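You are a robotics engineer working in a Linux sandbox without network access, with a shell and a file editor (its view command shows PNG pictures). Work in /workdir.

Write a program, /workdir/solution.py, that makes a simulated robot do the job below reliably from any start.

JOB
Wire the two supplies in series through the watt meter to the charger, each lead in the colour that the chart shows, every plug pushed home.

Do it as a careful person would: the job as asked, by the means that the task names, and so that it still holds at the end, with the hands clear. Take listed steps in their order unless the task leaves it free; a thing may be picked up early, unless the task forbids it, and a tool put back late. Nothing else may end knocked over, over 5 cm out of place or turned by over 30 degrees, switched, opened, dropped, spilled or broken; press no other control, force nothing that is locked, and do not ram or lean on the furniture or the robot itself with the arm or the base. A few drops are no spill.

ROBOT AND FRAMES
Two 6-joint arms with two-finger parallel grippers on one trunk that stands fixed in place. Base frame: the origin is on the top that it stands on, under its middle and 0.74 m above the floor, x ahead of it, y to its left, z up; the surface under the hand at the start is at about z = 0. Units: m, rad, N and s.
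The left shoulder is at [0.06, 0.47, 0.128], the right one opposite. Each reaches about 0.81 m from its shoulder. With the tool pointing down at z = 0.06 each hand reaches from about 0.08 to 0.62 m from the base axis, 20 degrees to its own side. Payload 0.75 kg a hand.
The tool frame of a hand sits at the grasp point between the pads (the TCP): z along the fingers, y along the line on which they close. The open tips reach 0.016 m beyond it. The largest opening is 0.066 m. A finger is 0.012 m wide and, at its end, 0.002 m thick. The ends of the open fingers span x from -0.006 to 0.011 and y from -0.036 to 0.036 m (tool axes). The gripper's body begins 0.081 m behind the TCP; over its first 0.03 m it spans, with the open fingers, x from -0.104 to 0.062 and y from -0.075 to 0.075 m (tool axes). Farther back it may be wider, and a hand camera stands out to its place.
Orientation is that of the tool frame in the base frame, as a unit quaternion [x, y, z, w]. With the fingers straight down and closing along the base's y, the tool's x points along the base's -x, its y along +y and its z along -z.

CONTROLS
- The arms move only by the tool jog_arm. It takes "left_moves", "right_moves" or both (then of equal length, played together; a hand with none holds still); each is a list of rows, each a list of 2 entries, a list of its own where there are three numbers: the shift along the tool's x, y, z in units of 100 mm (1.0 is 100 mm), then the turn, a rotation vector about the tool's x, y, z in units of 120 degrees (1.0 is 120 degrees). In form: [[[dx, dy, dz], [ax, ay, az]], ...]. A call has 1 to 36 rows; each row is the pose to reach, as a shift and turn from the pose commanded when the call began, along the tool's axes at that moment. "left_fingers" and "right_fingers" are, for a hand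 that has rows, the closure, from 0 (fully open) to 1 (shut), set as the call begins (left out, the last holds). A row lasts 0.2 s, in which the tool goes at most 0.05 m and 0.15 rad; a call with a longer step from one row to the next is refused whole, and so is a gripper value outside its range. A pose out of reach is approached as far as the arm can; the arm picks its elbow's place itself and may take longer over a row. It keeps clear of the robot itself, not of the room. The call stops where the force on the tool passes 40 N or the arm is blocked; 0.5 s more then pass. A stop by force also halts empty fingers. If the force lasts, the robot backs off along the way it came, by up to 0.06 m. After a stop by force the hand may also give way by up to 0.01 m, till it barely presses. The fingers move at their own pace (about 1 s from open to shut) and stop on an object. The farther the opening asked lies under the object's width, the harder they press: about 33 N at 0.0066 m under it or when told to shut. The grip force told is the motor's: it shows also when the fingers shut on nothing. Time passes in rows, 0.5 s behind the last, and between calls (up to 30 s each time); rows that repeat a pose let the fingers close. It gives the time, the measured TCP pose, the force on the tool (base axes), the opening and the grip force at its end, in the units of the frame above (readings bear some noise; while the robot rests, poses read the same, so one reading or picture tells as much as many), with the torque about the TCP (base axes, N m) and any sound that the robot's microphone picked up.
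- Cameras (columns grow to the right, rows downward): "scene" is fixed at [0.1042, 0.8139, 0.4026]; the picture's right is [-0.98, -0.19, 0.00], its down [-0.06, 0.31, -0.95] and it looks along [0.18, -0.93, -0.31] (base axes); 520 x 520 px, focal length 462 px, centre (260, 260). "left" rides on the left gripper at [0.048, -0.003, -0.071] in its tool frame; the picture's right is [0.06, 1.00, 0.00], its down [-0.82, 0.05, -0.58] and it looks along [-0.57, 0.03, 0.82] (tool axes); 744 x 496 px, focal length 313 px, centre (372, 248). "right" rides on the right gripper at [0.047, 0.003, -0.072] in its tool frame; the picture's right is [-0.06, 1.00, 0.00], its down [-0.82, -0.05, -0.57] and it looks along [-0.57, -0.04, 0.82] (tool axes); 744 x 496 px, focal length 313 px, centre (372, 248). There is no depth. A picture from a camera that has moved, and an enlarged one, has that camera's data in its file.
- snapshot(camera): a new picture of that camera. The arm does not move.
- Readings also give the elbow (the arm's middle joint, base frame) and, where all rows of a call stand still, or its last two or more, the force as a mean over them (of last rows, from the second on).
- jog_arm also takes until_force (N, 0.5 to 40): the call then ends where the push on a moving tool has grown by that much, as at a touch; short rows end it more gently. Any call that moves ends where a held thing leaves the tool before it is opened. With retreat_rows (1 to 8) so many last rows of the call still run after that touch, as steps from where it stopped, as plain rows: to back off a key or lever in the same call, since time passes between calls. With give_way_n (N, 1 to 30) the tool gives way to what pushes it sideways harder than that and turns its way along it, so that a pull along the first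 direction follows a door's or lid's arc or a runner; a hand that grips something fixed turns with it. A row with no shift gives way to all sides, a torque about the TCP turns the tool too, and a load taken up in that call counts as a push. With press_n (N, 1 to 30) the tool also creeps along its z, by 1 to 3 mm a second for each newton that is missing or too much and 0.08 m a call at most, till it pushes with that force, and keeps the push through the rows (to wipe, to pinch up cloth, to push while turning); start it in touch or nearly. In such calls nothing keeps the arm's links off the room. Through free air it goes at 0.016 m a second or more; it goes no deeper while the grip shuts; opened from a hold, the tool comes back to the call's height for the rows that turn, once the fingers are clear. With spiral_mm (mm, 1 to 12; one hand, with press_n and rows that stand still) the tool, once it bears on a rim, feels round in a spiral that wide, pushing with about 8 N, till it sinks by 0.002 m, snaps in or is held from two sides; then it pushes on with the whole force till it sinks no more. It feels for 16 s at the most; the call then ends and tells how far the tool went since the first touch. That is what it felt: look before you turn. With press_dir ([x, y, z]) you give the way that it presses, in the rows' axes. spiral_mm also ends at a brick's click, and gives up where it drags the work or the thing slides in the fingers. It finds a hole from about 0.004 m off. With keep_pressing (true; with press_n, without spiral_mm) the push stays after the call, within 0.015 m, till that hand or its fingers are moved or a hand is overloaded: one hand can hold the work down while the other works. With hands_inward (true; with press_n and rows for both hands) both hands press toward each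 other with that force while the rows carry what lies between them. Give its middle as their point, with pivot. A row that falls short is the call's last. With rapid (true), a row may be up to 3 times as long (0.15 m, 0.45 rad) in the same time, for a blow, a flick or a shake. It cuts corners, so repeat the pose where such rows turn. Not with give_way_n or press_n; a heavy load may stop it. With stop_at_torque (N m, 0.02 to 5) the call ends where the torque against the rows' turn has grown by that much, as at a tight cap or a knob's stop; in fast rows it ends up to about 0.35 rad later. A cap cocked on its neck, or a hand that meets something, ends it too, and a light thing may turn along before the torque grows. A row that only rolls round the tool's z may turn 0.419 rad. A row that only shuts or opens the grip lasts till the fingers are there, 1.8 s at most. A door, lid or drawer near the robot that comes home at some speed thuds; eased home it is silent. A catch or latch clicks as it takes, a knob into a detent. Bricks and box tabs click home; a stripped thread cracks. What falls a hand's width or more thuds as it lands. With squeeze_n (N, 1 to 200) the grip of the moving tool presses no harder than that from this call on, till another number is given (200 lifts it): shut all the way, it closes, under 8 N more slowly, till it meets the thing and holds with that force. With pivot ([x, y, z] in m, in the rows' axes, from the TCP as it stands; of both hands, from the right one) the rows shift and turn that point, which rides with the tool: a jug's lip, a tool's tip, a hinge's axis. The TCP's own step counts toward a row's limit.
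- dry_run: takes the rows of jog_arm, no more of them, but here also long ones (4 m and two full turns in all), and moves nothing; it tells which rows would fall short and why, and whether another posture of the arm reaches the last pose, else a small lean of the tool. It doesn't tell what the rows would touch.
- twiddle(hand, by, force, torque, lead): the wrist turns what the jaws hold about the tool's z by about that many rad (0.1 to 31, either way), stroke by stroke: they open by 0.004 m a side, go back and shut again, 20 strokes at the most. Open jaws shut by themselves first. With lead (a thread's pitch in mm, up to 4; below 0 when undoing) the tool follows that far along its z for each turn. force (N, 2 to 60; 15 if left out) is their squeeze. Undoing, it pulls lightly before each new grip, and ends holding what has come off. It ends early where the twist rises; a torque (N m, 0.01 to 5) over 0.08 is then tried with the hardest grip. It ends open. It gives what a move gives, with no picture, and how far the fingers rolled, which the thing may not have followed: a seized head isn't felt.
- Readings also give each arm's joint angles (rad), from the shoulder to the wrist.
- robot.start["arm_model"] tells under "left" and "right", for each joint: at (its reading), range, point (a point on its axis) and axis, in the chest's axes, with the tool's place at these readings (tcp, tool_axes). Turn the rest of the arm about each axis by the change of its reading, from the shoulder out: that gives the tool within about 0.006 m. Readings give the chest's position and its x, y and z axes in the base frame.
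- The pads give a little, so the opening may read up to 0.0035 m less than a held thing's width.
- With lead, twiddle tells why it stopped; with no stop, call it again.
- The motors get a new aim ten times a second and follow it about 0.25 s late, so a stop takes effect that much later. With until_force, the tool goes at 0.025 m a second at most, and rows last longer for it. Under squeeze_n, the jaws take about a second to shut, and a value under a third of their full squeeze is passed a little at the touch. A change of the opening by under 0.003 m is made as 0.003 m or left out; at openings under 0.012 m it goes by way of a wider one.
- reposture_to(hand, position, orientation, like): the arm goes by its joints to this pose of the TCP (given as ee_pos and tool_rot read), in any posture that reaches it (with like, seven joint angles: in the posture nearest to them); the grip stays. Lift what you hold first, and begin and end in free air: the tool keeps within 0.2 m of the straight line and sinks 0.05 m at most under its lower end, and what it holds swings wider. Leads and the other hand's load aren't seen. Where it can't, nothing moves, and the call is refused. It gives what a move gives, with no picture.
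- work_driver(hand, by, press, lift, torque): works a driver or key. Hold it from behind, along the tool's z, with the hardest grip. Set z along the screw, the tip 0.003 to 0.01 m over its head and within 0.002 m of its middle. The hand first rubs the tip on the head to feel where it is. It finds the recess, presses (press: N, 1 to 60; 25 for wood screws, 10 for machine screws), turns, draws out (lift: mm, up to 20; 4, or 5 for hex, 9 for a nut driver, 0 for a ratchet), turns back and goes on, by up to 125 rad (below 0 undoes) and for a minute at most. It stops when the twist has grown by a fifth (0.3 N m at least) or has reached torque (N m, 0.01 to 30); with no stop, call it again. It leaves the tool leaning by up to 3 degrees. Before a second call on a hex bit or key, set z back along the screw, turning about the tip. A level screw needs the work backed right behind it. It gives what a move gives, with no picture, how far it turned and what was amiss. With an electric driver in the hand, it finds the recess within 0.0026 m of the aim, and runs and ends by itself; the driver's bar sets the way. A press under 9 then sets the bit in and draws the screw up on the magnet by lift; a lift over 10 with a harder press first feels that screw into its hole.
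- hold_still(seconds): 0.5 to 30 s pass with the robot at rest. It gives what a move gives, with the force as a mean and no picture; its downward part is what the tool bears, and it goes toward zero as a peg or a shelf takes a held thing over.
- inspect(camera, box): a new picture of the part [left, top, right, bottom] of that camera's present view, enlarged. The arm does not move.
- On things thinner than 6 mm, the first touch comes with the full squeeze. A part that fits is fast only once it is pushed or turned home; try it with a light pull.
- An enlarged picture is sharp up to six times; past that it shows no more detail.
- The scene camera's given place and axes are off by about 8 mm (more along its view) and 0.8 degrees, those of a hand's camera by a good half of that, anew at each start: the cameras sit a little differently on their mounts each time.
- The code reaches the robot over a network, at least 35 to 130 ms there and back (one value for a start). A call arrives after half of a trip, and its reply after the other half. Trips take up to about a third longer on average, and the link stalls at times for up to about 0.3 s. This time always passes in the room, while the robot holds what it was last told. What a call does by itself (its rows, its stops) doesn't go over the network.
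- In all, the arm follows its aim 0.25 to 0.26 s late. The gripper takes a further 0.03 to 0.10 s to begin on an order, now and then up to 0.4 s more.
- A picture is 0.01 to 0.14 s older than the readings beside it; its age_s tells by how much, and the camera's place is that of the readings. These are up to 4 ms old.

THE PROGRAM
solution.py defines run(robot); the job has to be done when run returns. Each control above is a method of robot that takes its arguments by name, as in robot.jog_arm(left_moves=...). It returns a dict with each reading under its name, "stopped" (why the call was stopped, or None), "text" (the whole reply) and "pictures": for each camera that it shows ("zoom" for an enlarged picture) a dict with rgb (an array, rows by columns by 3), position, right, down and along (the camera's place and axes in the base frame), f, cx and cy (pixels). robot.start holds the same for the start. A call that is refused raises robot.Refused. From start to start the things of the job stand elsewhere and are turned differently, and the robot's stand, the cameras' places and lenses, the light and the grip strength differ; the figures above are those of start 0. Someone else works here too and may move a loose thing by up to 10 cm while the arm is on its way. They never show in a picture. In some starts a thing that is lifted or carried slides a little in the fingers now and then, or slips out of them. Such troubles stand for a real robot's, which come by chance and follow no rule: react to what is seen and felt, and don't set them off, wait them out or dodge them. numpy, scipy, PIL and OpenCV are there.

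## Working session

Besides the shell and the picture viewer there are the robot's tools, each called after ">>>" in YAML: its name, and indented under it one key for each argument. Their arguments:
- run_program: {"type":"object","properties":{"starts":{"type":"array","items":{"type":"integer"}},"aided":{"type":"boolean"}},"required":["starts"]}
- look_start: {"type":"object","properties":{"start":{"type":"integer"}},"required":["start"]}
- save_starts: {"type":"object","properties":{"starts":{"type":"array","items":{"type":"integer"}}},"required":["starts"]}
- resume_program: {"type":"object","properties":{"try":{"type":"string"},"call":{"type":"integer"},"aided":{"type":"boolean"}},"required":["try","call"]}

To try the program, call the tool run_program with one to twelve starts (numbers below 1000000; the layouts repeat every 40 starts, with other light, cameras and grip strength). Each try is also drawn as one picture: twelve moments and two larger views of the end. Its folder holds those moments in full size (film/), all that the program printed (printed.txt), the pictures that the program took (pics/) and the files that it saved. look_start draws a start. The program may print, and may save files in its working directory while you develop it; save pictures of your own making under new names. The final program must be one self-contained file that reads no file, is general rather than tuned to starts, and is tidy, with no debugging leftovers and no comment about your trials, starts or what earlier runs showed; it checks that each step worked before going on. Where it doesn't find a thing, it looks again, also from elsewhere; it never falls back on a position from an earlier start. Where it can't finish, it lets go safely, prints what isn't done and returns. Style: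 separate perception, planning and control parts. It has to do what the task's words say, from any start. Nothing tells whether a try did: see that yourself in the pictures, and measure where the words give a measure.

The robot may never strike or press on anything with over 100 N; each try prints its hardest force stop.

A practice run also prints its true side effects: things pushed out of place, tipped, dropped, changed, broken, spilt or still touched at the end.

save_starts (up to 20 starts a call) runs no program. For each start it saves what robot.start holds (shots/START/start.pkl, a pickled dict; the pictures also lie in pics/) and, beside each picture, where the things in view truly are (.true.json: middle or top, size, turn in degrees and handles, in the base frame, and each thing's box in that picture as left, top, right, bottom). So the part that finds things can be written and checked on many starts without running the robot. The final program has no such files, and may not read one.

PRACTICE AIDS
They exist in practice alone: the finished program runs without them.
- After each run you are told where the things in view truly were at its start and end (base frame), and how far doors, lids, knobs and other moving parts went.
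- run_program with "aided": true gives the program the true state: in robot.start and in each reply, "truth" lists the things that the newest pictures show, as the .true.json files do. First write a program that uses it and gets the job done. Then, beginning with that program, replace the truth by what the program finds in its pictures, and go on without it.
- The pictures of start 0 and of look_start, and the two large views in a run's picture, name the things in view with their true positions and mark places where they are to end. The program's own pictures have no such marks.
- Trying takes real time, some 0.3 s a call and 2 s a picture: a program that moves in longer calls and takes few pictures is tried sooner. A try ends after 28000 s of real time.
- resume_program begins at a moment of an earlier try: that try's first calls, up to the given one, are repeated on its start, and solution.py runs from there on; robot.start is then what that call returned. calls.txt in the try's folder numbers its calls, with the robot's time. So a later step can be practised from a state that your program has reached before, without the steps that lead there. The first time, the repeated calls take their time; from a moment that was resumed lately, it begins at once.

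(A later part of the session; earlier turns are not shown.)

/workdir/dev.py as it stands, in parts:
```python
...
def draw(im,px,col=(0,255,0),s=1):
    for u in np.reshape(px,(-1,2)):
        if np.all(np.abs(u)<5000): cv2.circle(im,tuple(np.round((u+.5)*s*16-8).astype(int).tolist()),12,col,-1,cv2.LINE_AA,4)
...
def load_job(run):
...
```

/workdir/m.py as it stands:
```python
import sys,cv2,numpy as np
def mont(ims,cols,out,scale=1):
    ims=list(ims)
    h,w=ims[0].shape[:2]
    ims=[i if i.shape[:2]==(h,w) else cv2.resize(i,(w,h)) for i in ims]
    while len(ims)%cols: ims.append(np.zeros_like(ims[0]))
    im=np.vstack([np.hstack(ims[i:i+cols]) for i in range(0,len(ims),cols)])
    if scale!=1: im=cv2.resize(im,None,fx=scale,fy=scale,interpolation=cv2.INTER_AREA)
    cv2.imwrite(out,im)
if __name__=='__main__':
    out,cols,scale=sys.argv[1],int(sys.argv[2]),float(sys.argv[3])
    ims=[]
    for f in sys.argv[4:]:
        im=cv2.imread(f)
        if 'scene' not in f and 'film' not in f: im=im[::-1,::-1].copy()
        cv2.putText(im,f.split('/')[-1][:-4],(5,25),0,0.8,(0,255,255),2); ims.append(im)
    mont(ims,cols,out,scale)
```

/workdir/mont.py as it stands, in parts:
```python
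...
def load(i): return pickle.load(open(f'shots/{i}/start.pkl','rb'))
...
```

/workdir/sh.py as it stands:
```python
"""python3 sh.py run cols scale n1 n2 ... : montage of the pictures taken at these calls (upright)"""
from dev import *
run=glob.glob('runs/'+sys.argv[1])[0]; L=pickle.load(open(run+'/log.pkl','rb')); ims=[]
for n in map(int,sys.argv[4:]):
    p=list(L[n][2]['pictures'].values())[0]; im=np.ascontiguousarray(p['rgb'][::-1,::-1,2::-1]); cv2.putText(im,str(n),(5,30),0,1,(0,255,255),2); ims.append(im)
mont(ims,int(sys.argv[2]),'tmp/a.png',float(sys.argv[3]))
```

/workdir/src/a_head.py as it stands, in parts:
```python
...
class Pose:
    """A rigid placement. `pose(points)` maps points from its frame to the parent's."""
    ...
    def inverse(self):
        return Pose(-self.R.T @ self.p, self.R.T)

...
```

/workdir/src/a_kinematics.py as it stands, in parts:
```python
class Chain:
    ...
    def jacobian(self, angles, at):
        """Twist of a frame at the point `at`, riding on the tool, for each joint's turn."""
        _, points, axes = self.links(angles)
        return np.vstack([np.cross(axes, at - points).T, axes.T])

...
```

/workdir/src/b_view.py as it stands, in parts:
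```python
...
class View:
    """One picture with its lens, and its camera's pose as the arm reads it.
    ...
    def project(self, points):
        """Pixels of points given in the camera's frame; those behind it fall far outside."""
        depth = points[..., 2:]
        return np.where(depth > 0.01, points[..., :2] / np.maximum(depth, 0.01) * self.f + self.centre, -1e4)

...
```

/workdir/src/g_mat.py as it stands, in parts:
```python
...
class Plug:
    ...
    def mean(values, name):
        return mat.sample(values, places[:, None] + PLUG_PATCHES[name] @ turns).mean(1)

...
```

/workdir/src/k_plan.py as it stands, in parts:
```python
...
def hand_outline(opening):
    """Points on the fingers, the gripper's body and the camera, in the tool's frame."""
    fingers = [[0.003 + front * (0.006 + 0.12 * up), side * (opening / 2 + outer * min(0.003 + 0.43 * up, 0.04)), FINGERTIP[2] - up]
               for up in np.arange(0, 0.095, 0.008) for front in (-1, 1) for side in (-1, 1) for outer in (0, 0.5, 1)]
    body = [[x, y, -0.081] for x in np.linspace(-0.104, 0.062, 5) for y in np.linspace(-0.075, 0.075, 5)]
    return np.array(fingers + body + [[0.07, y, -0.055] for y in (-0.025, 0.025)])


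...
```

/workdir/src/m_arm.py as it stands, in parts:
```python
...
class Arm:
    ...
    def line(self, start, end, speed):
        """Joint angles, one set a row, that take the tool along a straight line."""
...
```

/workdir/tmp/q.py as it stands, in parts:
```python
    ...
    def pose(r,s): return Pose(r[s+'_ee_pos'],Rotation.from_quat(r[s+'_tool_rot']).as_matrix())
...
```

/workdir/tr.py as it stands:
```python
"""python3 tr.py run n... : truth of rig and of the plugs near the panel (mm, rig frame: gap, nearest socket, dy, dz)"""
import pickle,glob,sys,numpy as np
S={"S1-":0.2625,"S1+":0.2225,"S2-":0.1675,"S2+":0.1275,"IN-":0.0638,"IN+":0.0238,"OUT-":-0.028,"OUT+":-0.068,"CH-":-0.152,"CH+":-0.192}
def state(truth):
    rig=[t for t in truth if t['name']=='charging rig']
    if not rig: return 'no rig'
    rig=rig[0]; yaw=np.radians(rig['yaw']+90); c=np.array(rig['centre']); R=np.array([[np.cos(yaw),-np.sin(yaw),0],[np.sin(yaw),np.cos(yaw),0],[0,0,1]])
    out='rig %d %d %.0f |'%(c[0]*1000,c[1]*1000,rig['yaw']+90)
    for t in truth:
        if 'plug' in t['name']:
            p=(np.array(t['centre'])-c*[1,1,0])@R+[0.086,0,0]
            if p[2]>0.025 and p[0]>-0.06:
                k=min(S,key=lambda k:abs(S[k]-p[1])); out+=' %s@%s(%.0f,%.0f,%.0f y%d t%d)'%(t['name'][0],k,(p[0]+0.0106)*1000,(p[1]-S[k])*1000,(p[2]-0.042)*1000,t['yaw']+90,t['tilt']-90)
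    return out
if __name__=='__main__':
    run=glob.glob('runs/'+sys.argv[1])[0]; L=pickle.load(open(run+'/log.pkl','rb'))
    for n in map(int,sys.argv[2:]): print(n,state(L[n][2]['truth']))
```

```bash
cd /workdir && grep -h "short by" runs/004_start0/printed.txt | cut -c1-420 | head -2; awk '($1>=629 && $1<=765)' runs/020_start45/notes.txt | grep -vE "pairings|bench|close fits|in hand|plug at" | cut -c1-110 | tail -32; python3 tr.py 020_start45 730 738 739 743 747| sed 's/ y@[^)]*)//g; s/ b@[^)]*)//g'; python3 sh.py 020_start67 3 0.6 350 352 354 356
```

```text
{'stopped': None, 'text': 'right hand would fall short: row 2, 3 (row 2: joint 6 at its end (1 is at the shoulder); short by 0.001 m and 0.995 rad; another posture of the arm reaches the last pose)', 'right hand would fall short': 'row 2, 3 (row 2: joint 6 at its end (1 is at the shoulder); short by 0.001 m and 0.995 rad; another posture of the arm reaches the last pose)', 'truth': [{'name': 'yellow lead', 'centre': 
711 opening 0.0118
718 held [-11.9 -0.3 10.4] -0.5152
720 held [-11.7 -0.3 10.3] -0.7529
720 tip [-10.3 0.1 -2.4] axis [-0.15 -0.69]
721 come [-2.0 1.0 3.7]
722 push 5 [-0.4 0.5 9.2] [-7.0 -0.0 3.0] 10 True
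723 come [0.6 0.3 2.4]
724 come [0.00 0.40 -0.34]
725 push 4 [3.8 0.2 -0.1] [-6.0 -5.0 -1.0] 10 True
726 push w2 [5.6 0.0 0.2]
727 push 10 [9.5 0.1 0.1] [-10.0 -2.0 2.0] 10 True
728 push 12.5 [9.5 0.2 0.0] [-17.0 -9.0 1.0] 10 True
729 push 15 [9.5 0.2 0.0] [-19.0 -7.0 2.0] 10 True
730 push 17.5 [9.5 0.2 0.0] [-21.0 -8.0 1.0] 10 True
731 push 20 [9.8 0.1 0.2] [-22.0 -7.0 -0.0] 10 True
734 hold [13.0 -27.6 85.2] [0.0 1.0 2.0]
735 hold [12.5 -27.5 84.8] [6.0 -8.0 23.0]
736 push 22.5 [11.2 0.1 0.6] [-28.0 -14.0 1.0] 10 True
737 push 25 [11.2 0.2 0.5] [-32.0 -17.0 -0.0] 10 True
738 push 27.5 [11.1 0.3 0.5] [-35.0 -16.0 0.0] 10 True
739 push 30 [11.0 -0.2 0.8] [-1.0 -3.0 -0.0] 10 False
743 RETRY
747 held [-12.8 -0.2 11.0] 0.4297
747 no rim {'charger -': (0.6923452179973232)}
749 held [-12.8 -0.2 11.0] 0.4575
749 no rim {'charger -': (0.5830486926391221), 'charger +': (0.35048768389327795)}
751 held [-12.8 -0.2 11.0] 0.3001
751 no rim {'charger -': (0.5276522852179818), 'charger +': (0.3146173278242271)}
751 SETBACK the socket was not made out
762 panel [-0.50 0.80 0.50 0.00 0.30 -0.10] [0.40 0.70 0.70 1.00]
762 gap charger + red ((0.12), (-3.1))
762 state charger + False None
730 rig 451 111 0 | r@S2+(-2,-1,0 y0 t0) r@IN+(-1,-1,0 y0 t0) r@CH+(-8,-1,0 y0 t1) r@OUT+(-1,-1,0 y1 t0)
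738 rig 452 111 0 | r@S2+(-2,-1,0 y0 t0) r@IN+(-2,-1,0 y0 t0) r@CH+(-7,-1,0 y0 t-1) r@OUT+(-1,-1,0 y1 t0)
739 rig 452 111 0 | r@S2+(-2,-1,0 y0 t0) r@IN+(-2,-1,0 y0 t0) r@CH+(-7,-1,0 y0 t-1) r@OUT+(-1,-1,0 y1 t0)
743 rig 452 111 0 | r@S2+(-2,-1,0 y0 t0) r@IN+(-2,-1,0 y0 t0) r@OUT+(-1,-1,0 y1 t0)
747 rig 452 111 0 | r@S2+(-2,-1,0 y0 t0) r@IN+(-2,-1,0 y0 t0) r@OUT+(-1,-1,0 y1 t0)
```

View /workdir/tmp/a.png

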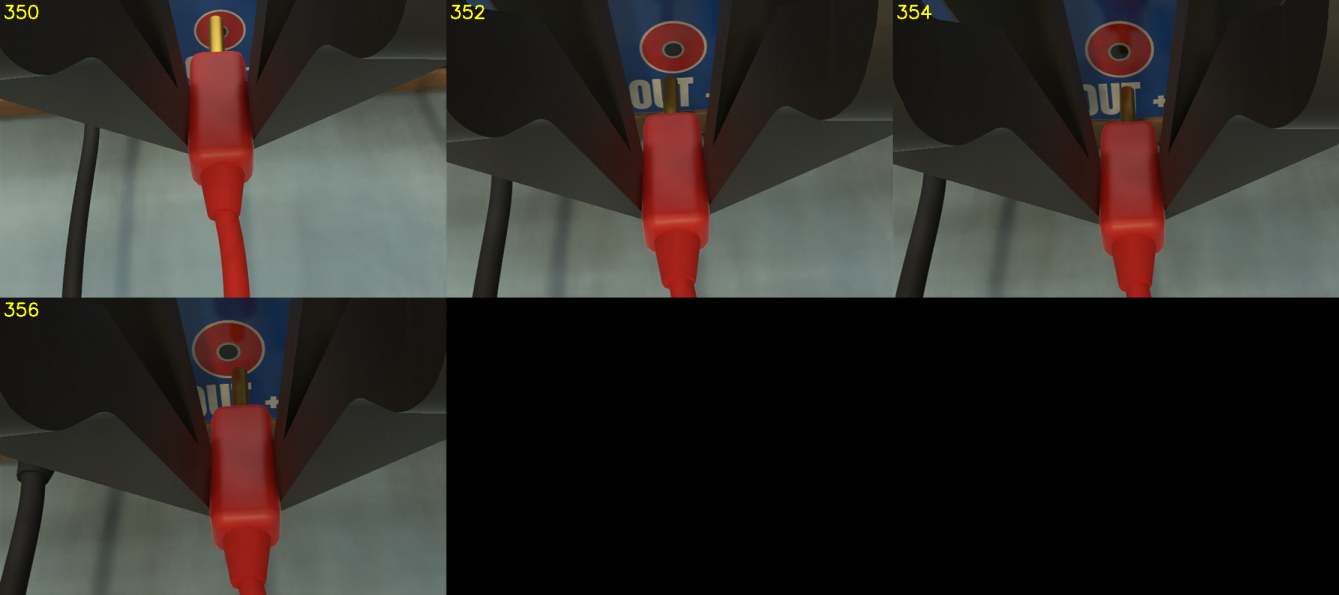

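```bash
cd /workdir && python3 - <<'EOF'
from dev import *
L=pickle.load(open('runs/020_start45/log.pkl','rb')); r=L[0][2]; v=View(r['pictures']['scene'])
T=Pose(r['left_ee_pos'],Rotation.from_quat(r['left_tool_rot']).as_matrix())
px=v.project(v.read.inverse(T(hand_outline(0.066)))); c=px.mean(0); s=6
x0,y0=int(c[0]-75),int(c[1]-65)
im=cv2.resize(np.ascontiguousarray((v.rgb[y0:y0+130,x0:x0+150,::-1]*1.6).clip(0,255).astype('u1')),None,fx=s,fy=s,interpolation=cv2.INTER_CUBIC)
draw(im,px-[x0,y0],s=s)
p=list(L[762][2]['pictures'].values())[0]; b=np.ascontiguousarray(p['rgb'][::-1,::-1,2::-1])
cv2.imwrite('tmp/a.png',np.hstack([im,np.vstack([b,np.zeros((780-496,744,3),'u1')])]))
print(np.linalg.norm(T.p-v.read.p)/v.f/s*1000,'mm per px')
EOF
```

```text
0.2011313386706823 mm per px
```

View /workdir/tmp/a.png

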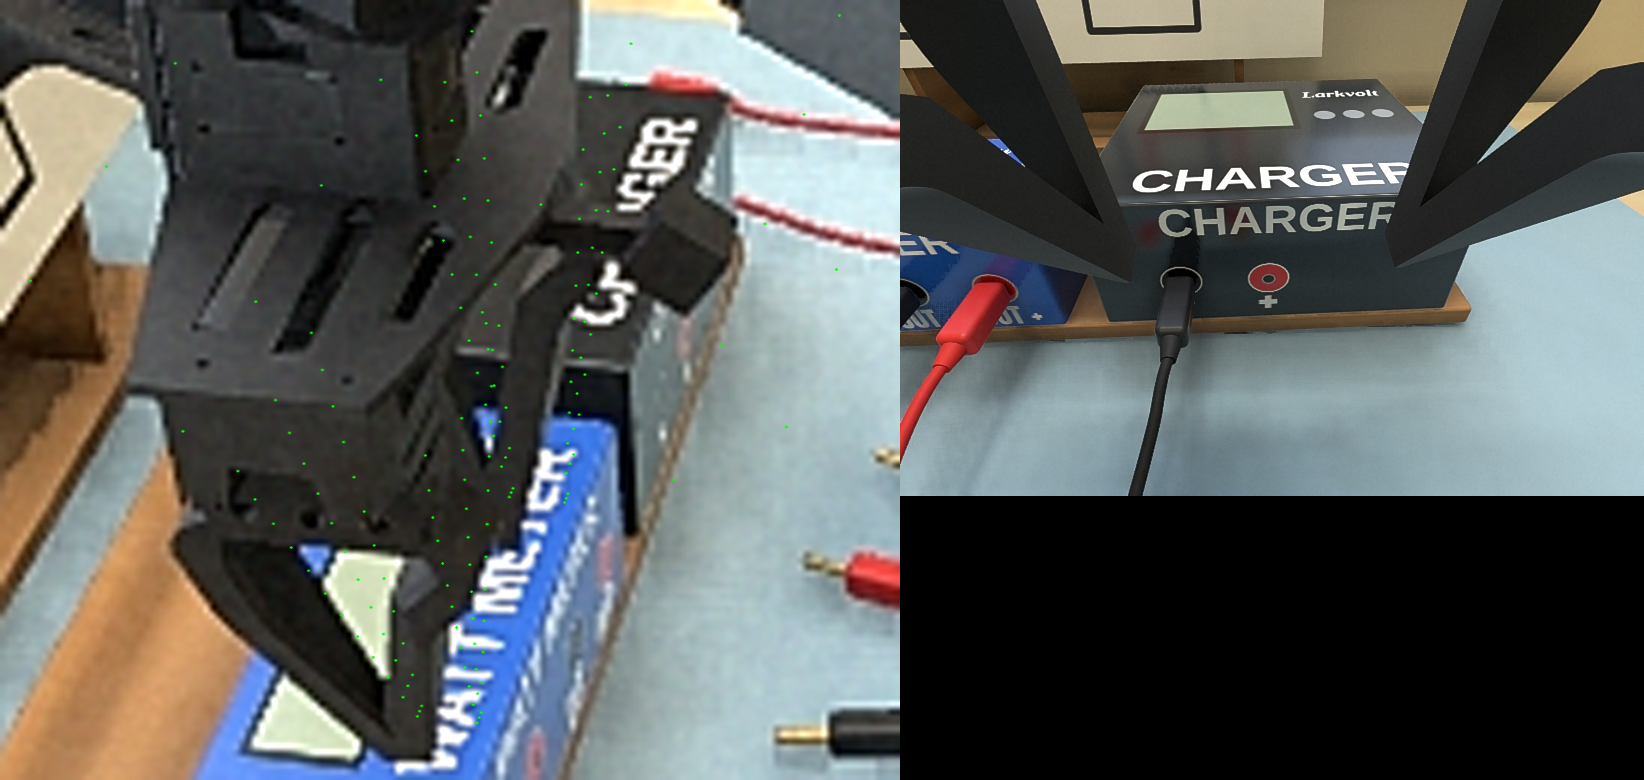

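```bash
cd /workdir && python3 - <<'EOF'
from dev import *
job,vs,L=load_job('runs/020_start45')
V={v.n:v for v in vs}
print([(v.n,v.side,round(v.opening,4),round(v.f)) for v in vs if 700<v.n<765])
ims=[]
for n in (762,718,709):
    v=V[n]; im=np.ascontiguousarray((255*(v.rgb[...,::-1]/255)**0.55).astype('u1'))
    for front,outer,col in ((-1,0,(0,255,0)),(1,0,(0,255,255)),(-1,1,(255,0,255)),(1,1,(255,255,0))):
        P=np.array([[0.003+front*(0.0065+0.3*up),side*(v.opening/2+outer*(0.002+0.43*up)),0.016-up] for up in np.arange(0,0.07,0.005) for side in (-1,1)])
        for u in v.project(v.mount.inverse(P)):
            if abs(u).max()<3000: cv2.circle(im,tuple(np.round(u).astype(int).tolist()),3,col,-1)
    ims.append(im[::-1,::-1])
cv2.imwrite('tmp/a.png',np.hstack(ims[:2]))
EOF
```

```text
[(701, 'left', 0.0659, 816), (702, 'left', 0.0659, 686), (704, 'right', 0.0659, 852), (705, 'right', 0.0659, 708), (707, 'right', 0.0659, 663), (709, 'right', 0.0281, 503), (718, 'right', 0.0118, 603), (720, 'right', 0.0118, 683), (747, 'right', 0.0118, 512), (749, 'right', 0.0118, 512), (751, 'right', 0.0118, 542), (762, 'right', 0.0659, 375)]
```

View /workdir/tmp/a.png

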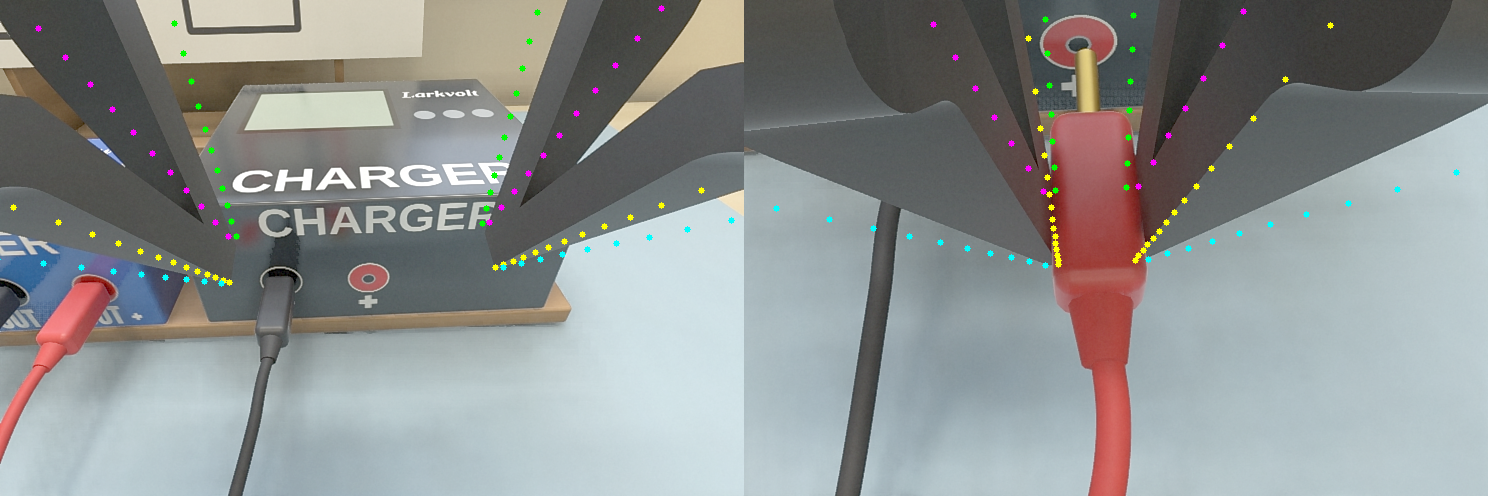

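```bash
cd /workdir && cat > tmp/q2.py <<'EOF'
from dev import *
class R: pass
rows=[]
for run in sorted(glob.glob('runs/020_*'))+['runs/016_start53']:
    L=pickle.load(open(run+'/log.pkl','rb')); r=R(); r.start=L[0][2]; job=Job(r); H={h.side:h for h in job.hands}
    N=[l.split() for l in open(run+'/notes.txt')]
    starts=[int(l[0]) for l in N if l[1]=='opening' and abs(float(l[2])-.012)<.002]
    for s in starts:
        e=min([int(l[0]) for l in N if int(l[0])>s]+[len(L)-1])
        for i in range(s+1,e+1):
            n,k,rep=L[i][:3]
            if n!='jog_arm': continue
            side='left' if 'left_moves' in k else 'right'; job.robot.reading=rep; a=H[side].arm; q=a.angles
            J=a.chain.jacobian(q,a.pose.p); F=np.array(rep[side+'_wrist_force']); tau=J.T@np.r_[F,rep[side+'_ft_torque']]
            rows.append((run[5:8]+run[-2:],i,side,np.linalg.norm(F),tau,np.linalg.norm(J[:3],axis=0),a.pose.p,F))
T=np.array([r[4] for r in rows]); print(len(T),'pct50',np.percentile(abs(T),50,axis=0),'pct95',np.percentile(abs(T),95,axis=0),'99',np.percentile(abs(T),99,axis=0))
for r in rows:
    if r[3]>11.5: print(r[0],r[1],r[2],r[7].round(),r[4].round(2),r[5].round(2),(r[6]*1000).round())
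EOF
python3 - < tmp/q2.py
```

```text
618 pct50 [0.21 0.32 0.79 0.09 0.43 0.04] pct95 [0.61 1.08 2.46 0.25 1.59 0.1 ] 99 [1.14 1.67 3.22 0.36 2.73 0.13]
02042 299 left [  2. -13.  -2.] [ 1.15  0.01 -2.85  0.11 -2.51  0.08] [0.55 0.56 0.41 0.19 0.2  0.  ] [250. -51.  31.]
02042 322 left [  2. -12.   1.] [ 0.9  -1.2  -3.3  -0.05 -2.39  0.1 ] [0.55 0.56 0.4  0.19 0.2  0.  ] [249. -50.  59.]
02042 329 left [  6. -11.  -3.] [-0.41  0.67 -3.13 -0.29 -2.31  0.34] [0.44 0.44 0.43 0.17 0.2  0.  ] [286.  88.  82.]
02042 330 left [ 12. -25.  -5.] [ 0.79  0.56 -7.74 -0.49 -5.47  0.27] [0.43 0.43 0.44 0.17 0.2  0.  ] [288. 101.  82.]
02042 493 left [  2. -14.   0.] [ 1.83 -1.17 -2.84  0.06 -2.78 -0.04] [0.6  0.6  0.37 0.2  0.2  0.  ] [ 247. -103.   39.]
02042 518 left [  4. -12.  -0.] [ 0.32 -0.65 -2.91 -0.08 -2.36 -0.01] [0.6  0.6  0.42 0.18 0.2  0.  ] [ 247. -101.   64.]
02042 520 left [  4. -12.   1.] [ 0.15 -0.94 -3.13 -0.19 -2.3  -0.01] [0.58 0.58 0.42 0.18 0.2  0.  ] [255. -78.  76.]
02050 427 left [  4. -14.  -1.] [ 0.65 -0.44 -2.98 -0.09 -2.73  0.01] [0.58 0.59 0.4  0.19 0.2  0.  ] [289. -67.  35.]
02050 451 left [  4. -13.   2.] [ 0.99 -1.46 -3.23 -0.04 -2.71 -0.08] [0.59 0.59 0.38 0.2  0.2  0.  ] [296. -70.  78.]
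02053 283 right [ 4. 11. -2.] [ 1.14  0.01 -2.73 -0.   -2.27 -0.08] [0.53 0.53 0.41 0.19 0.2  0.  ] [303.  -4.  40.]
02067 217 left [  4. -14.   1.] [ 0.94 -1.19 -3.01  0.   -2.76 -0.08] [0.59 0.59 0.38 0.2  0.2  0.  ] [270. -80.  65.]
02067 241 left [  5. -17.  -0.] [ 0.56 -1.53 -3.87 -0.12 -3.44 -0.02] [0.59 0.59 0.38 0.2  0.2  0.  ] [271. -79.  34.]
02067 302 left [  6. -10.  -2.] [ 0.18 -0.06 -2.84 -0.3  -2.22 -0.07] [0.5  0.51 0.41 0.19 0.2  0.  ] [315.  36.  33.]
01653 229 left [ -4.  -2. -17.] [ 1.48  5.7   5.06  1.31  0.33 -0.07] [0.34 0.34 0.45 0.16 0.2  0.  ] [309. 240.  72.]
01653 230 left [-2. 15. -6.] [-3.34  3.62  6.39 -0.38  3.24  0.16] [0.44 0.44 0.42 0.18 0.2  0.  ] [315. 112.  83.]
01653 287 left [  5. -14.   0.] [ 0.34 -0.71 -3.11 -0.09 -2.86 -0.01] [0.55 0.55 0.37 0.2  0.2  0.  ] [259. -46.  82.]
```

```bash
cd /workdir && cat > st.py <<'EOF'
"""python3 st.py RUNGLOB : per run, force at snap, wiggles, gap checks"""
import glob,sys,re
for run in sorted(glob.glob('runs/'+sys.argv[1])):
    N=[l.split(None,2) for l in open(run+'/notes.txt')]; out=[]; gaps=[]; last=None; w=0; hold=''
    for n,k,*r in N:
        r=r[0].strip() if r else ''
        if k=='STEP' or k=='AGAIN': w=0; hold=''
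        if k=='push':
            if r.startswith('w'): w+=1
            else: last=r
        if k=='hold': hold='H'
        if k=='CHECK': out.append(r.replace('supply ','S').replace('meter ','').replace('charger','ch').replace(' ','')+':'+last.split()[0]+hold+'w'*w)
        if k=='gap': gaps.append(r.split()[-3][0]+re.sub(r'[() ]','',r[r.index('('):]) if '(' in r else r.split()[-2][0]+'None')
    print(run[5:],' '.join(out)); print('    ',' '.join(gaps))
EOF
python3 st.py '020_*'
```

```text
020_start42 ch-:17.5w out-:17.5w S1+:20Hw S2-:20w in-:22.5w S1-:22.5Hww out+:27.5Hw ch+:17.5w in+:25w
     b0.47,-0.4 b0.71,-0.6 y1.0,0.5 y1.0,1.6 b0.64,-1.0 b0.69,-0.7 r0.11,-3.0 r0.12,-3.0 rNone r0.11,-4.0 r0.78,0.3 r0.12,-2.8 r0.75,-0.3
020_start45 ch-:12.5w out-:17.5w in-:22.5ww S1-:22.5Hww S1+:17.5ww S2-:20w S2+:22.5w in+:17.5w out+:22.5w
     b0.5,0.8 b0.76,-0.1 b0.8,0.4 b0.72,-0.9 yNone y1.0,1.2 yNone y1.0,0.3 r0.78,-0.1 r0.78,-0.3 r0.13,-3.1 r0.11,-2.8 r0.15,-1.8 r0.11,-2.7 r0.12,-3.1
020_start49 ch-:15w out-:22.5w out+:25w ch+:25Hw in-:15w S1-:22.5Hw S1+:17.5ww S2-:17.5w S2+:22.5w in+:25w
     b0.48,-0.7 b0.68,-0.8 r0.79,-0.5 r0.79,-0.2 b0.63,-0.8 b0.65,-0.8 yNone y0.99,0.3 y1.0,0.3 r0.72,-0.4 r0.78,-0.2 b0.57,-0.4 y1.0,0.3 y1.0,0.2 r0.7,-0.1 b0.8,-0.4 r0.72,-0.3 b0.6,-0.3 r0.79,-0.2 b0.48,-0.5 r0.75,-0.5
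020_start50 S1+:20Hw S2-:27.5Hw out+:30Hww ch+:15w in-:25w S1-:17.5w ch-:20w out-:22.5w S2+:30Hw in+:12.5w
     y0.99,0.2 y1.0,0.3 r0.8,-0.3 r0.82,-0.3 b0.68,-0.2 b0.73,-0.3 b0.48,-0.5 b0.65,0.1 r0.13,-3.1 r0.12,-3.1 r0.79,-0.4 r0.74,0.9 b0.7,-0.2 y0.98,0.3 y0.99,0.2 r0.8,-0.2 b0.78,0.2 r0.74,0.8 b0.63,0.7 r0.77,-0.2 b0.48,-0.3 r0.76,-0.3
020_start53 out+:17.5w ch+:15w S1+:15w S2-:27.5Hw S1-:12.5w ch-:22.5Hw in-:17.5w
     r0.79,-0.1 r0.72,-0.1 y1.0,0.8 y1.0,0.2 b0.14,-3.5 b0.69,0.5 b0.43,-0.7 b0.1,-2.5 b0.1,-2.9 b0.79,0.1
020_start67 in-:25ww S1-:15w S1+:15w S2-:22.5Hw ch-:15w out-:20w out+:15w ch+:15w S2+:17.5ww in+:30w
     b0.65,-0.5 b0.7,-0.9 y1.0,0.6 y1.0,0.3 r0.13,-3.2 r0.1,-3.1 b0.48,-0.3 b0.73,-0.8 r0.11,-2.8 r0.77,-0.3 r0.72,0.5 r0.78,0.3 r0.12,-3.1 r0.83,-0.1 b0.77,-0.0 y1.0,0.6 y1.0,0.3 r0.82,0.5 b0.78,-0.3 r0.75,-0.5 b0.77,-0.2 r0.75,-0.2 b0.44,-0.1 r0.8,0.2
```

```bash
cd /workdir && cat > mp.py <<'EOF'
"""python3 mp.py RUN n1 n2 ... : maps (both halves) stacked two to a row"""
import cv2,glob,sys,numpy as np
run=glob.glob('runs/'+sys.argv[1])[0]; ims=[]
for n in sys.argv[2:]:
    a=cv2.imread(run+'/map%03d.png'%int(n))[60:440]; l,r=a[:,:680],a[:,680:]
    im=np.hstack([l[:,60:500],r[:,180:620]]); cv2.putText(im,n,(5,25),0,.8,(0,0,0),2); cv2.line(im,(440,0),(440,20),(0,0,0)); ims.append(im)
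if len(ims)%2: ims.append(ims[0]*0)
cv2.imwrite('tmp/a.png',np.vstack([np.hstack(ims[k:k+2]) for k in range(0,len(ims),2)]))
EOF
python3 mp.py 020_start42 314 347 486 555 583 599
```

```text
(no output)
```

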